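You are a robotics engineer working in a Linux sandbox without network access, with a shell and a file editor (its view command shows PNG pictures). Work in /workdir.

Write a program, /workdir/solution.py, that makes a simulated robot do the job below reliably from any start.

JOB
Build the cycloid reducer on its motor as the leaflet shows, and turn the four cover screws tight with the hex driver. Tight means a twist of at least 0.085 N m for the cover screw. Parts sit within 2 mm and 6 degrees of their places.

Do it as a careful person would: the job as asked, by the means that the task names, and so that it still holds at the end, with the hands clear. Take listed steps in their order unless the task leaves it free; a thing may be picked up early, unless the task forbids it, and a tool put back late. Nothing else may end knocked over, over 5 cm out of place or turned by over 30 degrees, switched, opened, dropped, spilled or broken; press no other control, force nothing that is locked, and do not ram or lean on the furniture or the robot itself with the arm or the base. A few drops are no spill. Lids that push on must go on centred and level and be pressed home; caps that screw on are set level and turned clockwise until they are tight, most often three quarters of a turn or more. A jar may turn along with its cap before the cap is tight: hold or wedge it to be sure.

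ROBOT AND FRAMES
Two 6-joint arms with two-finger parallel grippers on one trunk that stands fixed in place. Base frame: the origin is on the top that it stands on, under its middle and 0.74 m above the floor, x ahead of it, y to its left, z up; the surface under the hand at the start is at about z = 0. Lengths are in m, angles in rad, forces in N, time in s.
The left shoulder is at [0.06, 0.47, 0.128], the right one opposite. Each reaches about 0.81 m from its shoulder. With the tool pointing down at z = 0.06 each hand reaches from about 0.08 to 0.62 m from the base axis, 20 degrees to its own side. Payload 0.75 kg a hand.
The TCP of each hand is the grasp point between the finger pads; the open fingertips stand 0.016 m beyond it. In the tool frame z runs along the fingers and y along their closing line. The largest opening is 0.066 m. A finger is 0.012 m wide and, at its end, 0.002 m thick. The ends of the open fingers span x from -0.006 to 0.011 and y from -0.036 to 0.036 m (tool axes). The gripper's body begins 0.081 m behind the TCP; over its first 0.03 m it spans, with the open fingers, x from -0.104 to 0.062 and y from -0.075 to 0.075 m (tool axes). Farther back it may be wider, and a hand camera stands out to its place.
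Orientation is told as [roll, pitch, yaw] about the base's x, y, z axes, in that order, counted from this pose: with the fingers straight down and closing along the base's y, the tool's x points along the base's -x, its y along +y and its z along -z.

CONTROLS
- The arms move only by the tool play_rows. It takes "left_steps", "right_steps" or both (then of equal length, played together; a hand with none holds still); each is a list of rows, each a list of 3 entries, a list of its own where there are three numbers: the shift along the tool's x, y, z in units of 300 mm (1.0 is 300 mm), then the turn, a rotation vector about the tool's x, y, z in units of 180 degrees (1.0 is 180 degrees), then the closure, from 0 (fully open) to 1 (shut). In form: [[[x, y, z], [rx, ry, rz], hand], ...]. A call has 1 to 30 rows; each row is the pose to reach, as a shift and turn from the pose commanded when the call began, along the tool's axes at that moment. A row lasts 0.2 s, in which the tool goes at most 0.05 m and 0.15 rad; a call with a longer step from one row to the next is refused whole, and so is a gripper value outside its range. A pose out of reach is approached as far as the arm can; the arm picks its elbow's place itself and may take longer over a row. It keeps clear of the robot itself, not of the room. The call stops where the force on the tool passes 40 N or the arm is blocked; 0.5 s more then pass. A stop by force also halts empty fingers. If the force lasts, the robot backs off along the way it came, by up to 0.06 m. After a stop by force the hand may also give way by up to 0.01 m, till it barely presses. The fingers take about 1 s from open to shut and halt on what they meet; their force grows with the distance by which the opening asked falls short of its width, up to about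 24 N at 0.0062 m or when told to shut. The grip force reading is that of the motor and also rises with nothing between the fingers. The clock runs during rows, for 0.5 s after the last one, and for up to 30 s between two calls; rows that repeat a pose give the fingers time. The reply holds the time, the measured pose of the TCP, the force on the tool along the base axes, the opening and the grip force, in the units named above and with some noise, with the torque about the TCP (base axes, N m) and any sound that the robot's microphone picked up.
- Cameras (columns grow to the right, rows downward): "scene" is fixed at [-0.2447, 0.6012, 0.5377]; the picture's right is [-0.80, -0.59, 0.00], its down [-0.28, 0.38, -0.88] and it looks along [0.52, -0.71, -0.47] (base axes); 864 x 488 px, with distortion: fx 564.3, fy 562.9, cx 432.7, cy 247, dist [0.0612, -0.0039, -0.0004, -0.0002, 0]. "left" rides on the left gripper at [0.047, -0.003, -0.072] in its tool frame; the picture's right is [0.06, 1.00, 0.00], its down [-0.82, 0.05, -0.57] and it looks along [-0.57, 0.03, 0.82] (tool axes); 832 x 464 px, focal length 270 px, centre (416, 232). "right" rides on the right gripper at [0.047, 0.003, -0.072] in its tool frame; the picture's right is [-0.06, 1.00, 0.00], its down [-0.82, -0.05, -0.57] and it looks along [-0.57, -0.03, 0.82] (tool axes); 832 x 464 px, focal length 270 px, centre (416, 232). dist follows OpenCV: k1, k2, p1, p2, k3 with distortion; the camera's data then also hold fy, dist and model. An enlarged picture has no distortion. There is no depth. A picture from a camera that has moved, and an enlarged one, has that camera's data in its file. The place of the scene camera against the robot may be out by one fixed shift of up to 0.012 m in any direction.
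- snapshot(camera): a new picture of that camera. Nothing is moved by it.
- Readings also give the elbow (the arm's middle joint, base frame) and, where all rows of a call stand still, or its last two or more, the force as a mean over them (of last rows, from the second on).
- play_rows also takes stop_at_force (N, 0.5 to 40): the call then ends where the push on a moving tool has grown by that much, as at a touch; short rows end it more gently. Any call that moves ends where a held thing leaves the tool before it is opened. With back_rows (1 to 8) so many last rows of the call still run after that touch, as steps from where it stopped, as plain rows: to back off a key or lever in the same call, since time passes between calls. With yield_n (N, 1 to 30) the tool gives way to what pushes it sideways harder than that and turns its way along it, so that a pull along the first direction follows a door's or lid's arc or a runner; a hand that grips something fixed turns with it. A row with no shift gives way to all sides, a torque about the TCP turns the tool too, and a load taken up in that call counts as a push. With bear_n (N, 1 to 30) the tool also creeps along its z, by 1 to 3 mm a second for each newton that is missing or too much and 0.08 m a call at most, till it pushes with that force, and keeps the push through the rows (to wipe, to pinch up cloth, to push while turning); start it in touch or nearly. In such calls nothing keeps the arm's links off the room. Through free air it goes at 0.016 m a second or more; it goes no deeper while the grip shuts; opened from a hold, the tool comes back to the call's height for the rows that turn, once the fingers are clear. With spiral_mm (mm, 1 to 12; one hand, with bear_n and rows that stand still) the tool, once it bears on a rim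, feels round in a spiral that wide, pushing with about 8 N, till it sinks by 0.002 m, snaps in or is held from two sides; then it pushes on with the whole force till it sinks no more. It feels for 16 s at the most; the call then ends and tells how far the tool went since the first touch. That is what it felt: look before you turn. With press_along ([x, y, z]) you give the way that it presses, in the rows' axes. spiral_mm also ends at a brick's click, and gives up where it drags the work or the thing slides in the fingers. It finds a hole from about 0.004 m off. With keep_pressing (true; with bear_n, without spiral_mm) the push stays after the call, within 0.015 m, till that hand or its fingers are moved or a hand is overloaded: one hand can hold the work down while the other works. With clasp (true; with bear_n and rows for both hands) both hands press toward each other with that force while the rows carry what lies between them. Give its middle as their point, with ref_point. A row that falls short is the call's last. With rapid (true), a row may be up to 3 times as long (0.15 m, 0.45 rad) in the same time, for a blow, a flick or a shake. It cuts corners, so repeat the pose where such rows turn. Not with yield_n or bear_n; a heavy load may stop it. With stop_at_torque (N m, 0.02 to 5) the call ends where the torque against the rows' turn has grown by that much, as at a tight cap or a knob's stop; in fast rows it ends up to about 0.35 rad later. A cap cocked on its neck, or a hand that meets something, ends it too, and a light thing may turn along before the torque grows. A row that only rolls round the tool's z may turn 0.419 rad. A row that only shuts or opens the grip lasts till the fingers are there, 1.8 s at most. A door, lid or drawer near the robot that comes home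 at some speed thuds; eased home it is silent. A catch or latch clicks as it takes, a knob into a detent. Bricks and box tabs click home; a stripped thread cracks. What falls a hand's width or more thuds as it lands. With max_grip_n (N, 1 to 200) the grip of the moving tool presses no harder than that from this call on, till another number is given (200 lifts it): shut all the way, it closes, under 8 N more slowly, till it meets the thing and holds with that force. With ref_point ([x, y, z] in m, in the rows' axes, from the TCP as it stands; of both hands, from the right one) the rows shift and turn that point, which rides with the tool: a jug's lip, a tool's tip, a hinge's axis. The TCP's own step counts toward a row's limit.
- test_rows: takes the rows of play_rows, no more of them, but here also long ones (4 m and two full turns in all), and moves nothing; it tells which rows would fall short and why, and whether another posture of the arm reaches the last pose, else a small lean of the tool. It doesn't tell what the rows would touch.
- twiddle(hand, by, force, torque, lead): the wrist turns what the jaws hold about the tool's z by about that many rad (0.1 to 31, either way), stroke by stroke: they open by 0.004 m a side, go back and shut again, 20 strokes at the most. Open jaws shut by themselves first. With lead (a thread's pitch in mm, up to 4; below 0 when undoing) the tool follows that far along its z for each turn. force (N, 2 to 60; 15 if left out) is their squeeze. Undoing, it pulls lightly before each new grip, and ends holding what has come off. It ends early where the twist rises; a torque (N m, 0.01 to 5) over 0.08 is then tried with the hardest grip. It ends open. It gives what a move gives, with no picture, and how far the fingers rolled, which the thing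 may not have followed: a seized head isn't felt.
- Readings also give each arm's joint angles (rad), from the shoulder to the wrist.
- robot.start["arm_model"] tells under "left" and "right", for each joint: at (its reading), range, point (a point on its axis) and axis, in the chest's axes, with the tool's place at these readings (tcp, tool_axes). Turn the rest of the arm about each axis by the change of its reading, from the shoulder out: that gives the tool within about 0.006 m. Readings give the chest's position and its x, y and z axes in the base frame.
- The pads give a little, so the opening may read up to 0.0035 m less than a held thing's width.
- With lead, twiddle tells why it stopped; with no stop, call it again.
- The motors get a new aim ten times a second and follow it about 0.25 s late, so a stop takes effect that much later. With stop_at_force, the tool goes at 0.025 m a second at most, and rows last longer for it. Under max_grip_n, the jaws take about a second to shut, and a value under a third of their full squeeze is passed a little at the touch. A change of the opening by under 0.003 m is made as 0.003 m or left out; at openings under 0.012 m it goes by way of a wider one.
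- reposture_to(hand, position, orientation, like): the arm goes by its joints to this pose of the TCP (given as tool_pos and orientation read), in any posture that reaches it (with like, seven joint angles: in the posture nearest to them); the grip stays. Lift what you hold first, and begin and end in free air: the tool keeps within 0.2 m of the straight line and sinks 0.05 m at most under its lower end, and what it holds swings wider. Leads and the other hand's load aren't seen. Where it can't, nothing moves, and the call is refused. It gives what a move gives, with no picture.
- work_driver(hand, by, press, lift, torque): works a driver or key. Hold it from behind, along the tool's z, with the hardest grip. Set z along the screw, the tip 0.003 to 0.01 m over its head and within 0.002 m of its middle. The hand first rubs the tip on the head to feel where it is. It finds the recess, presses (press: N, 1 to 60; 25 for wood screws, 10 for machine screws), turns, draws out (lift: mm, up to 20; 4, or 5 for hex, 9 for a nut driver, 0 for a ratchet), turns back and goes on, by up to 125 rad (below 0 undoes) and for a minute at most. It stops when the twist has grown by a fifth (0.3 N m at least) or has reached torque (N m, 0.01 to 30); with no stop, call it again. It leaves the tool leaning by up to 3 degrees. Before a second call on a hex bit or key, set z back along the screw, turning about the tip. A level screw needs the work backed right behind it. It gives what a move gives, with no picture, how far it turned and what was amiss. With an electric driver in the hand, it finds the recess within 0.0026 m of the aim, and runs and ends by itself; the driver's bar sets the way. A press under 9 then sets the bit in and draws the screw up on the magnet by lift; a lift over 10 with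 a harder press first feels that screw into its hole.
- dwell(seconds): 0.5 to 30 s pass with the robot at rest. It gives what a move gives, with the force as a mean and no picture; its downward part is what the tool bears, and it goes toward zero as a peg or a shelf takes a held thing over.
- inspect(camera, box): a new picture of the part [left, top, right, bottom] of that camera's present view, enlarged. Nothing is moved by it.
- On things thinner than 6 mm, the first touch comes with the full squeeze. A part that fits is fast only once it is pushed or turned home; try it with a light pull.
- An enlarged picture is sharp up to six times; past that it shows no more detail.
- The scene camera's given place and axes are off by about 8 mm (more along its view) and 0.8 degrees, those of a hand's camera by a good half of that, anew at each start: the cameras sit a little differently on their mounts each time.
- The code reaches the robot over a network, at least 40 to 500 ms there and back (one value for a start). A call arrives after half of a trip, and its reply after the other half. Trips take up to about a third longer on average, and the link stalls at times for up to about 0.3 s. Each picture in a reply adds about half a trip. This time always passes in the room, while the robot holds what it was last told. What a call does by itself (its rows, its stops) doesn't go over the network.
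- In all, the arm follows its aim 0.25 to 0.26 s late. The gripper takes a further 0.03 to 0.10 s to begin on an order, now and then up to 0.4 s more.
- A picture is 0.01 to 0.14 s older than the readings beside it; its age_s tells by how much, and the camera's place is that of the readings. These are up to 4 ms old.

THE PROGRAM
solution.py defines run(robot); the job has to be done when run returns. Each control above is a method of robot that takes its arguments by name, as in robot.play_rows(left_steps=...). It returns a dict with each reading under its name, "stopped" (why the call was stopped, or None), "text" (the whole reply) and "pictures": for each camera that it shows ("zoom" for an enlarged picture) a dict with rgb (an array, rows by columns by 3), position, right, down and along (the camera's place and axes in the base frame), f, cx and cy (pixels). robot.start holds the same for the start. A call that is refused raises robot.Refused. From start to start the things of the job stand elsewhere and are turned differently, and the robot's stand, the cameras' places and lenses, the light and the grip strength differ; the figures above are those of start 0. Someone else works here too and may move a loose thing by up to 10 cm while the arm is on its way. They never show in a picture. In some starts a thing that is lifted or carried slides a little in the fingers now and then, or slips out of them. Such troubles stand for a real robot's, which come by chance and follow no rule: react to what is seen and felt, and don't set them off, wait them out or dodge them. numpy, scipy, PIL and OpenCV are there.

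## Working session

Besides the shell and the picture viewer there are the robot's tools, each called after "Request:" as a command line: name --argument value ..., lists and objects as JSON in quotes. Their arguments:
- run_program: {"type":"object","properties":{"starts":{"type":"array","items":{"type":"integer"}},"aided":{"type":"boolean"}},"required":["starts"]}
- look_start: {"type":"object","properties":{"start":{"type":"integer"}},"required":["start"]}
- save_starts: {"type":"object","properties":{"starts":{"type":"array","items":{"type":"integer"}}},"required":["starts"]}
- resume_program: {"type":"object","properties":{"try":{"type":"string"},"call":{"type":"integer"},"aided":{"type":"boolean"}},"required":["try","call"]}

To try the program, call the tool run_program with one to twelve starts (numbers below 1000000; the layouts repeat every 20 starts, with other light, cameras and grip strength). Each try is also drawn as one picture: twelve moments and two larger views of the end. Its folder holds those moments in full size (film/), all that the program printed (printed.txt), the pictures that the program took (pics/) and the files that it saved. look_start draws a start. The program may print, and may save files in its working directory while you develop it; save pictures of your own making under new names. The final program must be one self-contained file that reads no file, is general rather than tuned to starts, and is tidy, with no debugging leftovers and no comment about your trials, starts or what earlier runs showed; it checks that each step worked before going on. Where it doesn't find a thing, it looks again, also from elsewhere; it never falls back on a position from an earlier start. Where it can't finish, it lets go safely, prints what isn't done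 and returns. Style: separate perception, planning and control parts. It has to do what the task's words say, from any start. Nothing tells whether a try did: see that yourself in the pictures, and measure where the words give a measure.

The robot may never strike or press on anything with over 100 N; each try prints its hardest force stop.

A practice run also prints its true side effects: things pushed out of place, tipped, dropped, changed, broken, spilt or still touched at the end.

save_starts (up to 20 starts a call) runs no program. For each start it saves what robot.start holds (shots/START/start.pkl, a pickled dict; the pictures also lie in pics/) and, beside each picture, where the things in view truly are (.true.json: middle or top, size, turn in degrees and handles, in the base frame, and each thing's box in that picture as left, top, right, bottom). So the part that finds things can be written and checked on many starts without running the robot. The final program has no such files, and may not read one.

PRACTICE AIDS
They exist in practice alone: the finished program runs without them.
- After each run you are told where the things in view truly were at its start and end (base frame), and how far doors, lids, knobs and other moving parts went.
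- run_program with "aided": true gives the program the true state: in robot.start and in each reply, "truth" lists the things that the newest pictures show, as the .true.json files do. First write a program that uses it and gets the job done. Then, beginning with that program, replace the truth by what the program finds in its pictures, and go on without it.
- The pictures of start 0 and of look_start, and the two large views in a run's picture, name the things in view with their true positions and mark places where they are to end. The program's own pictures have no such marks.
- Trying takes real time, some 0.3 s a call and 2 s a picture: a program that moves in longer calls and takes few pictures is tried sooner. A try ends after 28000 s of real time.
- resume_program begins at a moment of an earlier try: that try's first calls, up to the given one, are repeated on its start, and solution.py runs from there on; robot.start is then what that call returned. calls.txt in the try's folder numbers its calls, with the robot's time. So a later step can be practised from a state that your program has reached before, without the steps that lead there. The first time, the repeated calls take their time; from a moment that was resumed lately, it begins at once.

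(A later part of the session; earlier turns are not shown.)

View /workdir/v/m.png

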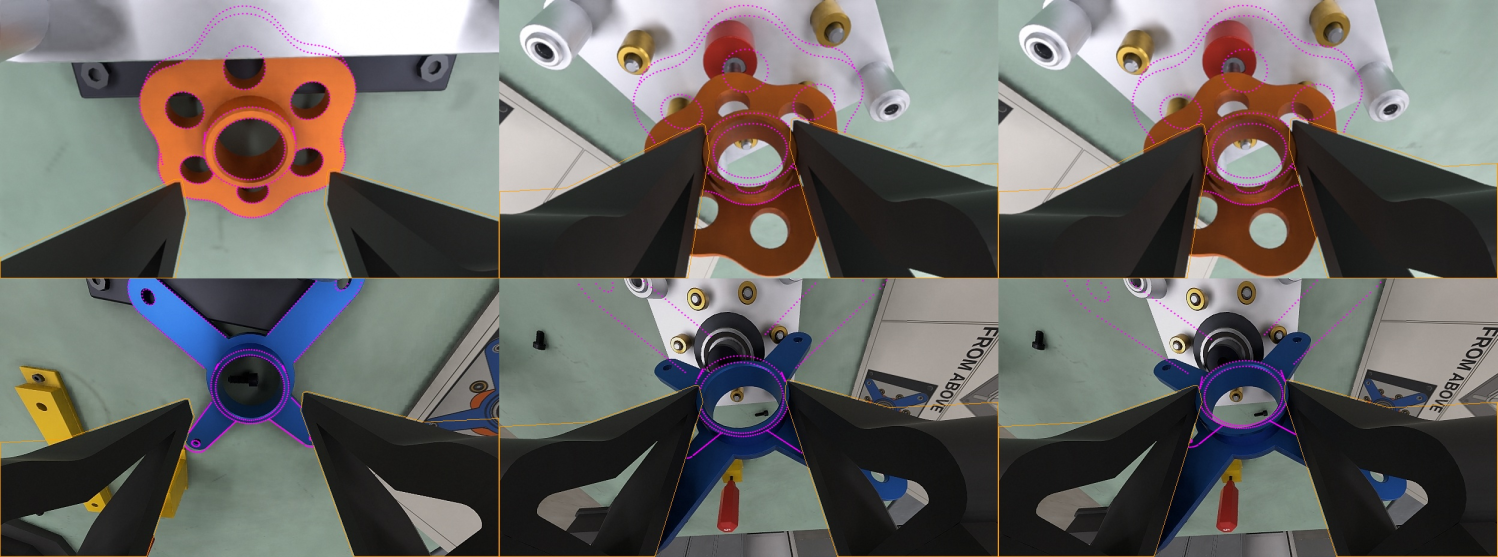

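```bash
cd /workdir && cat build.py src/a_math.py && sed -n 1,130p src/b_vision.py
```

```text
import glob,sys
src=''.join(open(f).read() for f in sorted(glob.glob('/workdir/src/*.py')))
open('/workdir/sol.py','w').write(src.rstrip()+'\n')
import collections
import contextlib
import functools
import math

import cv2
import numpy as np
from scipy.ndimage import gaussian_filter, gaussian_filter1d
from scipy.optimize import minimize
from scipy.spatial.transform import Rotation
from scipy.stats import theilslopes

# ======================================================================================
# Geometry.  A pose is a 4 x 4 matrix; lengths are in m and angles in rad.
# ======================================================================================

MM = 0.001
DEG = math.pi / 180
UP = np.array([0.0, 0.0, 1.0])
FINGERS_DOWN = np.diag([-1.0, 1.0, -1.0])
PAD = np.array([3.0, 0, 14.0]) * MM
HANDLE_PAD = np.array([2.0, 0, 4.0]) * MM
YAWS = np.arange(24) * 15 * DEG


def rot(vector):
    return cv2.Rodrigues(np.asarray(vector, float))[0]


def rot_vector(matrix):
    return Rotation.from_matrix(matrix).as_rotvec()


def rot_y(angle):
    c, s = math.cos(angle), math.sin(angle)
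    return np.array([[c, 0, s], [0, 1, 0], [-s, 0, c]])


def rot_z(angle):
    c, s = math.cos(angle), math.sin(angle)
    return np.array([[c, -s, 0], [s, c, 0], [0, 0, 1]])


def pose(position=(0, 0, 0), rotation=None):
    matrix = np.eye(4)
    matrix[:3, 3] = position
    if rotation is not None:
        matrix[:3, :3] = rotation
    return matrix


def inverse(matrix):
    return pose(-matrix[:3, :3].T @ matrix[:3, 3], matrix[:3, :3].T)


def apply(matrix, points):
    return np.asarray(points, float) @ matrix[:3, :3].T + matrix[:3, 3]


def shifted(matrix, shift):
    return pose(matrix[:3, 3] + shift, matrix[:3, :3])


def turned(matrix, centre, turn):
    """The pose turned about a point by a rotation vector."""
    return pose(centre - rot(turn) @ centre, rot(turn)) @ matrix


def twist_pose(twist):
    return pose(twist[:3], rot(twist[3:]))


def pose_twist(matrix):
    return np.r_[matrix[:3, 3], rot_vector(matrix[:3, :3])]


def difference(goal, start):
    """Shift and turn from one pose to another, along the axes of the frame they are given in."""
    return np.r_[goal[:3, 3] - start[:3, 3], rot_vector(goal[:3, :3] @ start[:3, :3].T)]


def between(start, goal, share):
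    step = difference(goal, start) * share
    return pose(start[:3, 3] + step[:3], rot(step[3:]) @ start[:3, :3])


def norm(vector):
    return float(np.linalg.norm(vector))


def unit(vector):
    return np.asarray(vector, float) / max(norm(vector), 1e-12)


def wrap(angle, period=2 * math.pi):
    return (angle + period / 2) % period - period / 2


def heading(vector):
    return math.atan2(vector[1], vector[0])


def level(angle):
    return np.array([math.cos(angle), math.sin(angle), 0.0])


def angle_between(a, b):
    return math.atan2(norm(np.cross(a, b)), float(np.dot(a, b)))


def turn_onto(a, b):
    """The smallest rotation that takes direction a to direction b."""
    return rot(unit(np.cross(a, b)) * angle_between(a, b))


def hand_rotation(yaw, pitch=0.0):
    """Fingers down, leaning by pitch about their closing line, then turned by yaw."""
    return rot_z(yaw) @ rot_y(pitch) @ FINGERS_DOWN


# ======================================================================================
# Perception: pictures, edge models and their fit
# ======================================================================================


def fill_hull(mask, pixels, grow=0):
    hull = cv2.convexHull(np.clip(pixels, -2e4, 2e4).astype(np.int32))
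    cv2.fillConvexPoly(mask, hull, 1)
    if grow >= 1:
        cv2.polylines(mask, [hull], True, 1, int(2 * grow))


class View:
    """One picture, with the pose of its camera (x right, y down, z along the view)."""

    def __init__(self, picture):
        self.rgb = picture["rgb"]
        self.height, self.width = self.rgb.shape[:2]
        self.f = float(picture["f"])
        self.middle = np.array([picture["cx"], picture["cy"]], float)
        left, _, right = np.linalg.svd(np.column_stack([picture[k] for k in ("right", "down", "along")]))
        self.camera = pose(picture["position"], left @ right)
        self.blocked = np.zeros((self.height, self.width), np.uint8)
        self._blurred = {}

    def pixels(self, in_camera):
        return self.middle + self.f * in_camera[..., :2] / np.maximum(in_camera[..., 2:], 1e-4)

    def project(self, points):
        return self.pixels(apply(inverse(self.camera), points))

    def ray(self, pixels):
        flat = (np.asarray(pixels, float) - self.middle) / self.f
        return np.concatenate([flat, np.ones_like(flat[..., :1])], -1) @ self.camera[:3, :3].T

    def on_level(self, pixels, height):
        """Where the rays through pixels meet the level plane at this height."""
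        ray, eye = self.ray(pixels), self.camera[:3, 3]
        return eye + ray * (height - eye[2]) / np.minimum(ray[..., 2:], -1e-3)

    def shows(self, pixels, margin=3):
        x, y = np.atleast_2d(pixels).T
        inside = (x > margin) & (x < self.width - margin) & (y > margin) & (y < self.height - margin)
        inside[inside] = self.blocked[y[inside].astype(int), x[inside].astype(int)] == 0
        return inside

    def block(self, pixels, grow=0):
        """Leaves the convex hull of these pixels out of all fits."""
        fill_hull(self.blocked, pixels, grow)

    def outline(self, slabs, margin):
        """A mask of these slabs, widened by an angle."""
        mask = np.zeros_like(self.blocked)
        for block in slabs:
            points = apply(inverse(self.camera), slab_points([block]))
            if (points[:, 2] > 0).any():
                fill_hull(mask, self.pixels(points), margin * self.f)
        return mask

    def colours(self):
        return colour_masks(self)

    def blurred(self, sigma):
        key = round(2 * math.log2(sigma))
        if key not in self._blurred:
            tone = np.sqrt(self.rgb.astype(np.float32) + 12) * 22
            self._blurred[key] = cv2.GaussianBlur(tone, (0, 0), 2 ** (key / 2))
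        return self._blurred[key]

    def sample(self, pixels, sigma=0.7):
        at = (pixels - 0.5).astype(np.float32)
        return cv2.remap(self.blurred(sigma), at[..., 0], at[..., 1], cv2.INTER_LINEAR, borderMode=cv2.BORDER_REPLICATE)


class Shape:
    """The edges of a thing in its own frame, and upright cylinders that may hide them.  Given in mm.

    Its edges are true within rough.  Of a black thing only the outline shows.
    """

    def __init__(self, spacing=1.0, rough=0.3, black=False):
        self.spacing, self.rough, self.black = spacing, rough, black
        self.points, self.tangents = np.zeros((0, 3)), np.zeros((0, 3))
        self.walls, self.solids = [], []

    def path(self, corners):
        corners = np.asarray(corners, float)
        run = np.r_[0, np.cumsum(np.linalg.norm(np.diff(corners, axis=0), axis=1))]
        count = max(2, round(run[-1] / self.spacing))
        at = (np.arange(count) + 0.5) * run[-1] / count
        points, ahead, behind = (np.column_stack([np.interp(at + step, run, c) for c in corners.T])
                                 for step in (0, 0.2, -0.2))
        self.points = np.vstack([self.points, points * MM])
        self.tangents = np.vstack([self.tangents, (ahead - behind) / 0.4])
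        return self

    def ring(self, radius, z, at=(0, 0), arc=(0, 2 * math.pi)):
        angles = np.linspace(*arc, 121)
        return self.path(np.column_stack([at[0] + radius * np.cos(angles), at[1] + radius * np.sin(angles),
                                          np.full(121, z)]))

    def solid(self, radius, low, high, at=(0, 0)):
        self.solids.append(np.array([*at, radius, low, high]) * MM)
        return self

    def cylinder(self, radius, low, high, at=(0, 0)):
        self.walls.append(np.array([*at, radius, low, high]) * MM)
        return self.solid(radius, low, high, at)

    def add(self, other, placement):
        """Takes in another shape that stands upright at this pose."""
        self.points = np.vstack([self.points, apply(placement, other.points)])
        self.tangents = np.vstack([self.tangents, other.tangents @ placement[:3, :3].T])
        for mine, theirs in ((self.walls, other.walls), (self.solids, other.solids)):
            for x, y, radius, low, high in theirs:
                foot = apply(placement, [x, y, low])
                mine.append(np.array([foot[0], foot[1], radius, foot[2], foot[2] + high - low]))
        return self

    def hides(self, points, eye):
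        """For each point, whether a solid lies between it and the eye (one for all, or one for each)."""
        if not self.solids or not len(points):
            return np.zeros(len(points), bool)
        x, y, radius, low, high = np.array(self.solids).T[:, :, None]
        slack = 0.1 * MM
        way = eye - points
        rise = np.where(np.abs(way[:, 2]) < 1e-9, 1e-9, way[:, 2])
        a, b = (low + slack - points[:, 2]) / rise, (high - slack - points[:, 2]) / rise
        enter, leave = np.maximum(np.minimum(a, b), 0), np.minimum(np.maximum(a, b), 1)
```

```bash
cd /workdir && cat src/c2_spot.py src/d_chain.py src/d_chain2.py; awk 'length>120{print FILENAME": "FNR": "length}' src/*.py; python3 -m pyflakes sol.py 2>&1 | head
```

```text
# ======================================================================================
# Perception: the own fingers, and things on the bench by their colours
# ======================================================================================


def finger_outline(opening):
    """For each finger (mm, hand frame): outer root, outer tip, the two inner tips, inner root."""
    corners = np.array([[13.4, 12.9, -8.0], [8.6, 1.5, 17.0], [8.6, 0, 17.0], [-1.25, -0.1, 16.7], [-14.1, 3.5, -18.3]])
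    return [(corners + (0, opening / 2 / MM, 0)) * (1, side, 1) for side in (-1, 1)]


def finger_shape(opening):
    shape = Shape(0.8)
    for outer_root, outer_tip, front, back, inner_root in finger_outline(opening):
        for a, b in ((outer_tip, outer_root), (front, back), (back, inner_root)):
            shape.path([a + 0.5 * unit(b - a), b - 0.5 * unit(b - a)])
    return shape


def block_fingers(view, hand, opening):
    for outer_root, outer_tip, front, back, inner_root in finger_outline(opening):
        knuckle = outer_tip + 1.75 * (outer_root - outer_tip)
        root = back + 2.1 * (inner_root - back)
        outward = (0, math.copysign(250, root[1]), 0)
        for corners in ([knuckle, outer_tip, front, back, root], [knuckle, root, root + outward, knuckle + outward]):
            view.block(view.project(apply(hand, np.array(corners) * MM)), grow=view.f / 130)


def colour_masks(view):
    """Which pixels have which colour, judged against the bench's green."""
    tone = np.log(cv2.GaussianBlur(view.rgb.astype(np.float32), (0, 0), 0.8) + 8)
    red, blue, light = tone[..., 0] - tone[..., 1], tone[..., 2] - tone[..., 1], tone[..., 1]
    green = (np.abs(red + blue + 0.26) < 0.13) & (np.abs(red - blue) < 0.22) & (light > 4.3) & (view.blocked == 0)
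    bench = [np.median(c[green]) for c in (red, blue, light)] if green.mean() > 0.02 else [-0.12, -0.12, 5.1]
    red, blue, light = red - bench[0], blue - bench[1], light - bench[2]
    hue, chroma = np.degrees(np.arctan2(blue, red)), np.hypot(red, blue)
    masks = {
        "bench": (red + blue < 0.13) & (chroma < 0.2) & (light > -0.9),
        "brass": (np.abs(hue + 73) < 18) & (chroma > 0.35),
        "orange": (np.abs(hue + 40) < 15) & (chroma > 0.5),
        "red": (np.abs(hue + 2) < 18) & (chroma > 0.6),
        "ruddy": (np.abs(hue - 3) < 22) & (chroma > 0.35),
        "blue": (np.abs(hue - 138) < 25) & (chroma > 0.4),
        "black": (light < -0.85) & (chroma < 0.45),
        "dark": (light < -0.6) & (chroma < 0.5) & ~((red + blue < 0.1) & (light > -0.85)),
        "pale": (red + blue > 0.14) & (chroma < 0.4) & (light > -0.5),
    }
    masks.update(grey=~masks["bench"] & (chroma < 0.4), ground=masks["bench"] | masks["brass"], dull=~masks["pale"])
    masks["any"] = True
    return {name: (mask & (view.blocked == 0)).astype(np.float32) for name, mask in masks.items()}


def annulus(inner, outer):
    return lambda x, y: (np.hypot(x, y) >= inner) & (np.hypot(x, y) <= outer)


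def oblong(low, high, half):
    return lambda x, y: (x >= low) & (x <= high) & (np.abs(y) <= half)


def frame(inside, outside):
    return lambda x, y: outside(x, y) & ~inside(x, y)


def cross(reach, half):
    return lambda x, y: annulus(25, reach)(x, y) & (np.abs(np.abs(x) - np.abs(y)) < half * math.sqrt(2))


def screw_patch(x, y):
    return oblong(-11, 5, 2.3)(x, y) | oblong(5, 10.5, 4.3)(x, y)


# kind: half its size and the grain (mm), the turns to try, the least score, and its patches,
# each with colour, height (mm), region and weight.
PATTERNS = {
    "roller": (17, 1.0, [0], 0.3, [("brass", 16, annulus(4.0, 6.3), 1), ("bench", 8, annulus(12, 16), 1.5)]),
    "cam": (22, 1.5, [0], 0.35, [("red", 17, annulus(7, 11), 1), ("ground", 8, annulus(17, 21), 1)]),
    "disc": (50, 3.0, [0], 0.4, [("orange", 8, annulus(0, 38), 1), ("ground", 4, annulus(43, 49), 0.5)]),
    "flange": (46, 2.0, [0], 0.3, [("dark", 16, annulus(0, 28), 2), ("ground", 16, annulus(36, 45), 1)]),
    "bearing": (32, 1.5, [0], 0.4, [("grey", 12, annulus(13, 20), 1), ("ground", 6, annulus(26, 31), 1.5),
                                    ("bench", 6, annulus(0, 7), 0.3)]),
    "cover": (84, 3.0, np.arange(0, 90, 6), 0.5, [("blue", 5, cross(80, 8), 1), ("blue", 15, annulus(21, 26), 0.3)]),
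    "screw": (20, 1.0, np.arange(0, 360, 15), 0.4,
              [("black", 4, screw_patch, 1), ("ground", 4, frame(oblong(-14, 14, 7), oblong(-18, 18, 11)), 2),
               ("ground", 4, frame(oblong(-11, 2, 4.2), oblong(-11, 2, 6.5)), 0.4)]),
    "driver": (26, 2.0, [0], 0.6, [("red", 128, annulus(8, 13), 1), ("ground", 128, annulus(20, 25), 0.15)]),
    "rack": (102, 2.0, np.arange(0, 180, 3), 0.5,
             [("brass", 16, oblong(-88, 88, 11), 1), ("bench", 8, frame(oblong(-93, 93, 15), oblong(-99, 99, 21)), 0.5)]),
    "leaflet": (240, 5.0, np.arange(-30, 31, 2), 0.3,
                [("pale", 4, oblong(2, 14, 208), 1), ("bench", 0, oblong(-18, -4, 208), 0.5),
                 ("bench", 0, frame(oblong(0, 16, 220), oblong(0, 16, 238)), 1)]),
    "motor": (104, 4.0, np.arange(0, 90, 10), 0.4, [("pale", 60, oblong(-60, 60, 60), 1), ("dull", 60, annulus(92, 104), 2)]),
}


def bench_window(view, margin):
    """The least and the greatest x and y of the bench that the view shows from steeply enough."""
    eye = view.camera[:3, 3]
    border = view.on_level([(x, y) for x in (0, view.width) for y in (0, view.height)], 0.0)[:, :2]
    return (np.maximum(border.min(0) - margin, eye[:2] - 0.1 - 0.8 * eye[2]),
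            np.minimum(border.max(0) + margin, eye[:2] + 0.1 + 0.8 * eye[2]))


def level_map(view, image, height, corner, grain, cells):
    """The image as it lies on a level plane; rows run along y and columns along x."""
    to_world = np.array([[grain, 0, corner[0]], [0, grain, corner[1]], [0, 0, height], [0, 0, 1]])
    lens = np.array([[view.f, 0, view.middle[0] - 0.5], [0, view.f, view.middle[1] - 0.5], [0, 0, 1]])
    to_image = lens @ inverse(view.camera)[:3] @ to_world
    flat = cv2.warpPerspective(image, to_image, cells, flags=cv2.INTER_LINEAR | cv2.WARP_INVERSE_MAP)
    ahead = to_image[2, 0] * np.arange(cells[0]) + to_image[2, 1] * np.arange(cells[1])[:, None] + to_image[2, 2]
    return flat * (ahead > 0).astype(np.float32)


@functools.cache
def stencils(kind):
    """For each patch of a pattern, its kernels at all the turns."""
    half, grain, turns, _, patches = PATTERNS[kind]
    x, y = np.meshgrid(*[np.arange(-round(half / grain), round(half / grain) + 1) * grain] * 2)
    cos, sin = (f(np.radians(turns))[:, None, None] for f in (np.cos, np.sin))
    regions = [region(x * cos + y * sin, y * cos - x * sin) for _, _, region, _ in patches]
    return [(region / region.sum((1, 2), keepdims=True)).astype(np.float32) for region in regions]


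def pattern_score(kind, maps, kernels):
    score = 1
    for layers, kernel, (_, _, _, weight) in zip(maps, kernels, PATTERNS[kind][4]):
        hits, shown = (cv2.filter2D(layer, -1, kernel, borderType=cv2.BORDER_CONSTANT) for layer in layers)
        score = score * np.maximum(hits / np.maximum(shown, 0.8), 0) ** weight
    return score


def spot(views, kind):
    """Places on the bench that look like this kind of thing in the views taken together, as (score, pose)."""
    half, grain, turns, least, patches = PATTERNS[kind]
    size = round(half / grain)
    borders = np.vstack([bench_window(view, half * MM) for view in views])
    corner = borders.min(0)
    cells = tuple(np.maximum((borders.max(0) - corner) / (grain * MM), 4).astype(int).tolist())
    maps = []
    for colour, height, _, _ in patches:
        hits, shown = (sum(level_map(view, view.colours[name], height * MM, corner, grain * MM, cells) for view in views)
                       for name in (colour, "any"))
        maps.append([hits / np.maximum(shown, 1), np.minimum(shown, 1)])
    kernels = [kernel.mean(0) for kernel in stencils(kind)]
    rough = pattern_score(kind, maps, kernels)
    found = []
    for _ in range(12):
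        row, column = np.unravel_index(rough.argmax(), rough.shape)
        if rough[row, column] < least * (0.4 if len(turns) > 1 else 1):
            break
        cv2.circle(rough, (int(column), int(row)), size, 0, -1)
        span = round(1.4 * size)
        top, left = max(0, row - span), max(0, column - span)
        near = [[layer[top:row + span, left:column + span] for layer in layers] for layers in maps]
        scores = np.array([pattern_score(kind, near, kernels) for kernels in zip(*stencils(kind))])
        turn, row, column = np.unravel_index(scores.argmax(), scores.shape)
        place = pose([*(corner + np.array([left + column, top + row]) * grain * MM), 0], rot_z(turns[turn] * DEG))
        if scores.max() > least and all(norm(place[:2, 3] - other[:2, 3]) > 0.6 * half * MM for _, other in found):
            found.append((float(scores.max()), place))
    return sorted(found, key=lambda item: -item[0])


def spot_aloft(views, masks, low, high, size, room):
    """Points between two corners at which the masks of several views agree on a blob of this size, the best first.

    room is a function that tells whether there is room for it at a point.
    """
    grain = 3 * MM
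    cells = tuple(np.ceil((high - low)[:2] / grain).astype(int).tolist())
    votes = np.dstack([sum(level_map(view, mask, height, low, grain, cells) for view, mask in zip(views, masks)).T
                       for height in np.arange(low[2], high[2], grain)])
    votes, points = gaussian_filter(votes, (0.3 * size / grain, 0.3 * size / grain, 1)), []
    for point in low + grain * np.argwhere(votes > 0.8)[np.argsort(-votes[votes > 0.8])]:
        if all(norm((point - other)[:2]) > 1.7 * size for other in points) and room(point):
            points.append(point)
            if len(points) == 3:
                break
    return points


# ======================================================================================
# Planning: the arm's chain of joints
# ======================================================================================


class Chain:
    """Base, shoulder, elbow, forearm roll, wrist pitch and spin, signed as they are read."""

    UPPER, FORE, HAND, BEND = 0.30585, 0.30, 0.1997, 0.196
    LOW = np.array([-3.054, -1.815, 0.035, -3.054, -1.833, -3.054])
    HIGH = np.array([3.054, 1.222, 3.107, 3.054, 2.199, 3.054])
    GIVE = np.array([0, 10.9, 10.5, 40.6, 14.9, 0]) * 1e-3
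    FRICTION = np.array([2.4, 3.3, 6.7, 3.1, 3.4, 2.7]) * 1e-3
    LOAD_FRICTION = np.array([0, 0.56, 0.07, 0.2, 0.2, 0])

    def __init__(self, side):
        self.outward = 1 if side == "left" else -1
        self.shoulder = np.array([0.06, 0.47 * self.outward, 0.128])
        self.signs = np.array([-self.outward, 1, 1, -self.outward, 1, -self.outward])
        self.swivel, self.offsets, self.tip = 0.0, np.zeros(6), np.zeros(6)

    def frames(self, angles):
        """The hand's pose, and a point on each joint's axis with the direction of that axis."""
        q = np.asarray(angles) * self.signs
        base = rot_z(q[0])
        fore = base @ rot_y(q[1] + q[2])
        rolled = fore @ rot_z(q[3])
        hand = rolled @ rot_y(q[4]) @ rot_z(q[5])
        elbow = self.shoulder + self.UPPER * (base @ rot_y(q[1] + self.BEND))[:, 2]
        wrist = elbow + self.FORE * fore[:, 2]
        points = np.array([self.shoulder, self.shoulder, elbow, wrist, wrist, wrist])
        axes = np.array([UP, base[:, 1], base[:, 1], fore[:, 2], rolled[:, 1], hand[:, 2]]) * self.signs[:, None]
        return pose(wrist + self.HAND * hand[:, 2], hand), points, axes

    def hand(self, angles):
        return self.frames(angles)[0]

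    def lags(self, angles, press=0.0, point=(0, 0, 0)):
        """By what angles the soft joints trail their command through load, and through friction,
        while this point of the hand presses straight down with a force (N)."""
        hand, points, axes = self.frames(angles)
        levers = hand[:3, 3] - points + 1.89 * (points[3] - points) - press / 2.3 * (apply(hand, point) - points)
        levers[:2] += 1.82 * (points[2] - points[:2])
        sag = self.GIVE * np.cross(axes, levers)[:, 2]
        return sag, self.FRICTION + self.LOAD_FRICTION * np.abs(sag)

    def command(self, angles, senses=0.0, press=0.0, point=(0, 0, 0)):
        """The pose to command so that the joints come to these angles, moving in these senses (-1 to 1)."""
        sag, drag = self.lags(angles, press, point)
        return self.hand(angles + sag + senses * drag)

    def backlash(self, angles):
        """How far up or down friction can hold the hand off its command."""
        hand, points, axes = self.frames(angles)
        return np.abs(np.cross(axes, hand[:3, 3] - points)[:, 2]) @ self.lags(angles)[1]

    def angles(self, hand):
        """The joint angles for a pose of the hand, elbow up; None beyond the arm's length."""
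        wrist = hand[:3, 3] - self.HAND * hand[:3, 2] - self.shoulder
        bend = (wrist @ wrist - self.UPPER ** 2 - self.FORE ** 2) / (2 * self.UPPER * self.FORE)
        if abs(bend) >= 1:
            return None
        bend, base = math.acos(bend), heading(wrist)
        lean = math.atan2(math.hypot(*wrist[:2]), wrist[2])
        lean -= math.atan2(self.FORE * math.sin(bend), self.UPPER + self.FORE * math.cos(bend))
        rest = (rot_z(base) @ rot_y(lean + bend)).T @ hand[:3, :3]
        return self.signs * [base, lean - self.BEND, bend + self.BEND, math.atan2(rest[1, 2], rest[0, 2]),
                             math.acos(min(1.0, rest[2, 2])), math.atan2(rest[2, 1], -rest[2, 0])]

    def true_frames(self, angles):
        """The frames as they really are at these readings: the arm is off by a swivel about the trunk,
        by an offset in each joint and by a twist at the fingertips."""
        hand, points, axes = self.frames(angles + self.offsets)
        swivel = rot_z(self.swivel)
        return pose(rotation=swivel) @ hand @ twist_pose(self.tip), points @ swivel.T, axes @ swivel.T

    def true_hand(self, angles):
        return self.true_frames(angles)[0]

    def reach(self, hand):
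        """The readings at which the fingers really have this pose; None where they can't."""
        angles = self.angles(pose(rotation=rot_z(-self.swivel)) @ hand @ inverse(twist_pose(self.tip)))
        return None if angles is None else angles - self.offsets


class GivenLens:
    """How the place that comes with a hand's pictures goes with the readings, from pairs of both taken at rest.

    The two differ by a seat, which is fixed in the hand, and by a shift and a turn, which are fixed in the base frame.
    """

    def __init__(self, pairs):
        seat = inverse(pairs[0][0]) @ pairs[0][1]
        rows = np.vstack([np.hstack([reading[:3, :3], np.eye(3)]) for reading, _ in pairs])
        gaps = np.vstack([difference(camera, reading @ seat).reshape(2, 3).T for reading, camera in pairs])
        (shift, turn), (self.shift, self.turn) = (part.T for part in np.split(np.linalg.lstsq(rows, gaps)[0], 2))
        self.seat = pose(seat[:3, 3] + shift, rot(turn) @ seat[:3, :3])

    def reading(self, camera):
        return pose(camera[:3, 3] - self.shift, rot(-self.turn) @ camera[:3, :3]) @ inverse(self.seat)


class Calibration:
    """Finds both arms' errors, and the motor's place, from the views that they had of it."""

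    ARM_SPREAD = np.r_[np.array([1.5, 1.0, 1.0, 1.0, 3.0, 3.0, 3.0]) * DEG, [0.7 * MM] * 3, [0.25 * DEG] * 3]
    VIEW_SPREAD = np.r_[[0.25 * MM] * 3, [0.1 * DEG] * 3]

    def __init__(self, chains):
        self.chains, self.sightings, self.motor = chains, [], None
        for chain in chains:
            chain.swivel, chain.offsets, chain.tip = 0.0, np.zeros(6), np.zeros(6)

    def count(self, chain):
        return sum(sighting[0] is chain for sighting in self.sightings)

    def add(self, chain, angles, fit):
        """Takes in a fit of the motor that was made with the arm at these angles."""
        if self.motor is None:
            self.motor = pose([*fit.pose[:2, 3], PLATE_HEIGHT], rot_z(heading(fit.pose[:3, 0])))
        spread = np.linalg.inv(fit.information + np.eye(6)) + np.diag(self.VIEW_SPREAD ** 2)
        self.sightings.append((chain, angles, inverse(chain.true_hand(angles)) @ fit.pose, np.linalg.inv(spread)))
        for width in (1e4, 100, 30, 12):
            self.refine(width)

    def refine(self, width):
        """One step of least squares, in which views that miss by much more than width count for little."""
        stiffness = np.r_[np.tile(self.ARM_SPREAD ** -2.0, 2), 1, 1, 1]
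        values = np.concatenate([np.r_[c.swivel, c.offsets, c.tip] for c in self.chains] + [np.zeros(3)])
        matrix, pull = np.diag(stiffness), stiffness * values
        turn = self.motor[:3, :3]
        for chain, angles, in_hand, information in self.sightings:
            hand, points, axes = chain.true_frames(angles)
            seen = hand @ in_hand
            miss = pose_twist(inverse(self.motor) @ seen)
            points, axes = np.vstack([0 * UP, points, [hand[:3, 3]] * 3]), np.vstack([UP, axes, hand[:3, :3].T])
            turns = np.hstack([np.cross(axes, seen[:3, 3] - points) @ turn, axes @ turn])
            shifts = np.hstack([hand[:3, :3].T @ turn, np.zeros((3, 3))])
            rows, first = np.zeros((29, 6)), 13 * self.chains.index(chain)
            rows[first:first + 13] = np.vstack([turns[:7], shifts, turns[7:]])
            rows[26:] = -np.eye(6)[[0, 1, 5]]
            weighted = rows @ information / (1 + miss @ information @ miss / width)
            matrix += weighted @ rows.T
            pull += weighted @ miss
        values -= np.linalg.solve(matrix, pull)
        for chain, errors in zip(self.chains, values[:26].reshape(2, 13)):
            chain.swivel, chain.offsets, chain.tip = errors[0], errors[1:7], errors[7:]
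        self.motor = self.motor @ pose([*values[26:28], 0], rot_z(values[28]))


src/c1_parts.py: 112: 123
src/c2_spot.py: 88: 122
src/c2_spot.py: 92: 126
src/c2_spot.py: 141: 121
src/c3_fit.py: 107: 122
src/c3_fit.py: 117: 123
src/c3_fit.py: 188: 136
src/c3_fit.py: 210: 124
src/e2_scene.py: 13: 128
src/e2_scene.py: 181: 123
src/e3_grasp.py: 50: 126
src/e3_grasp.py: 98: 121
src/e3_grasp.py: 100: 122
src/e3_grasp.py: 101: 122
src/e3_grasp.py: 108: 123
src/f_arm.py: 76: 122
src/g_cell.py: 104: 122
src/g_cell.py: 122: 122
src/h_fit.py: 14: 124
src/i_drive.py: 220: 126
src/z_run.py: 93: 121
python3.13: No module named pyflakes
```

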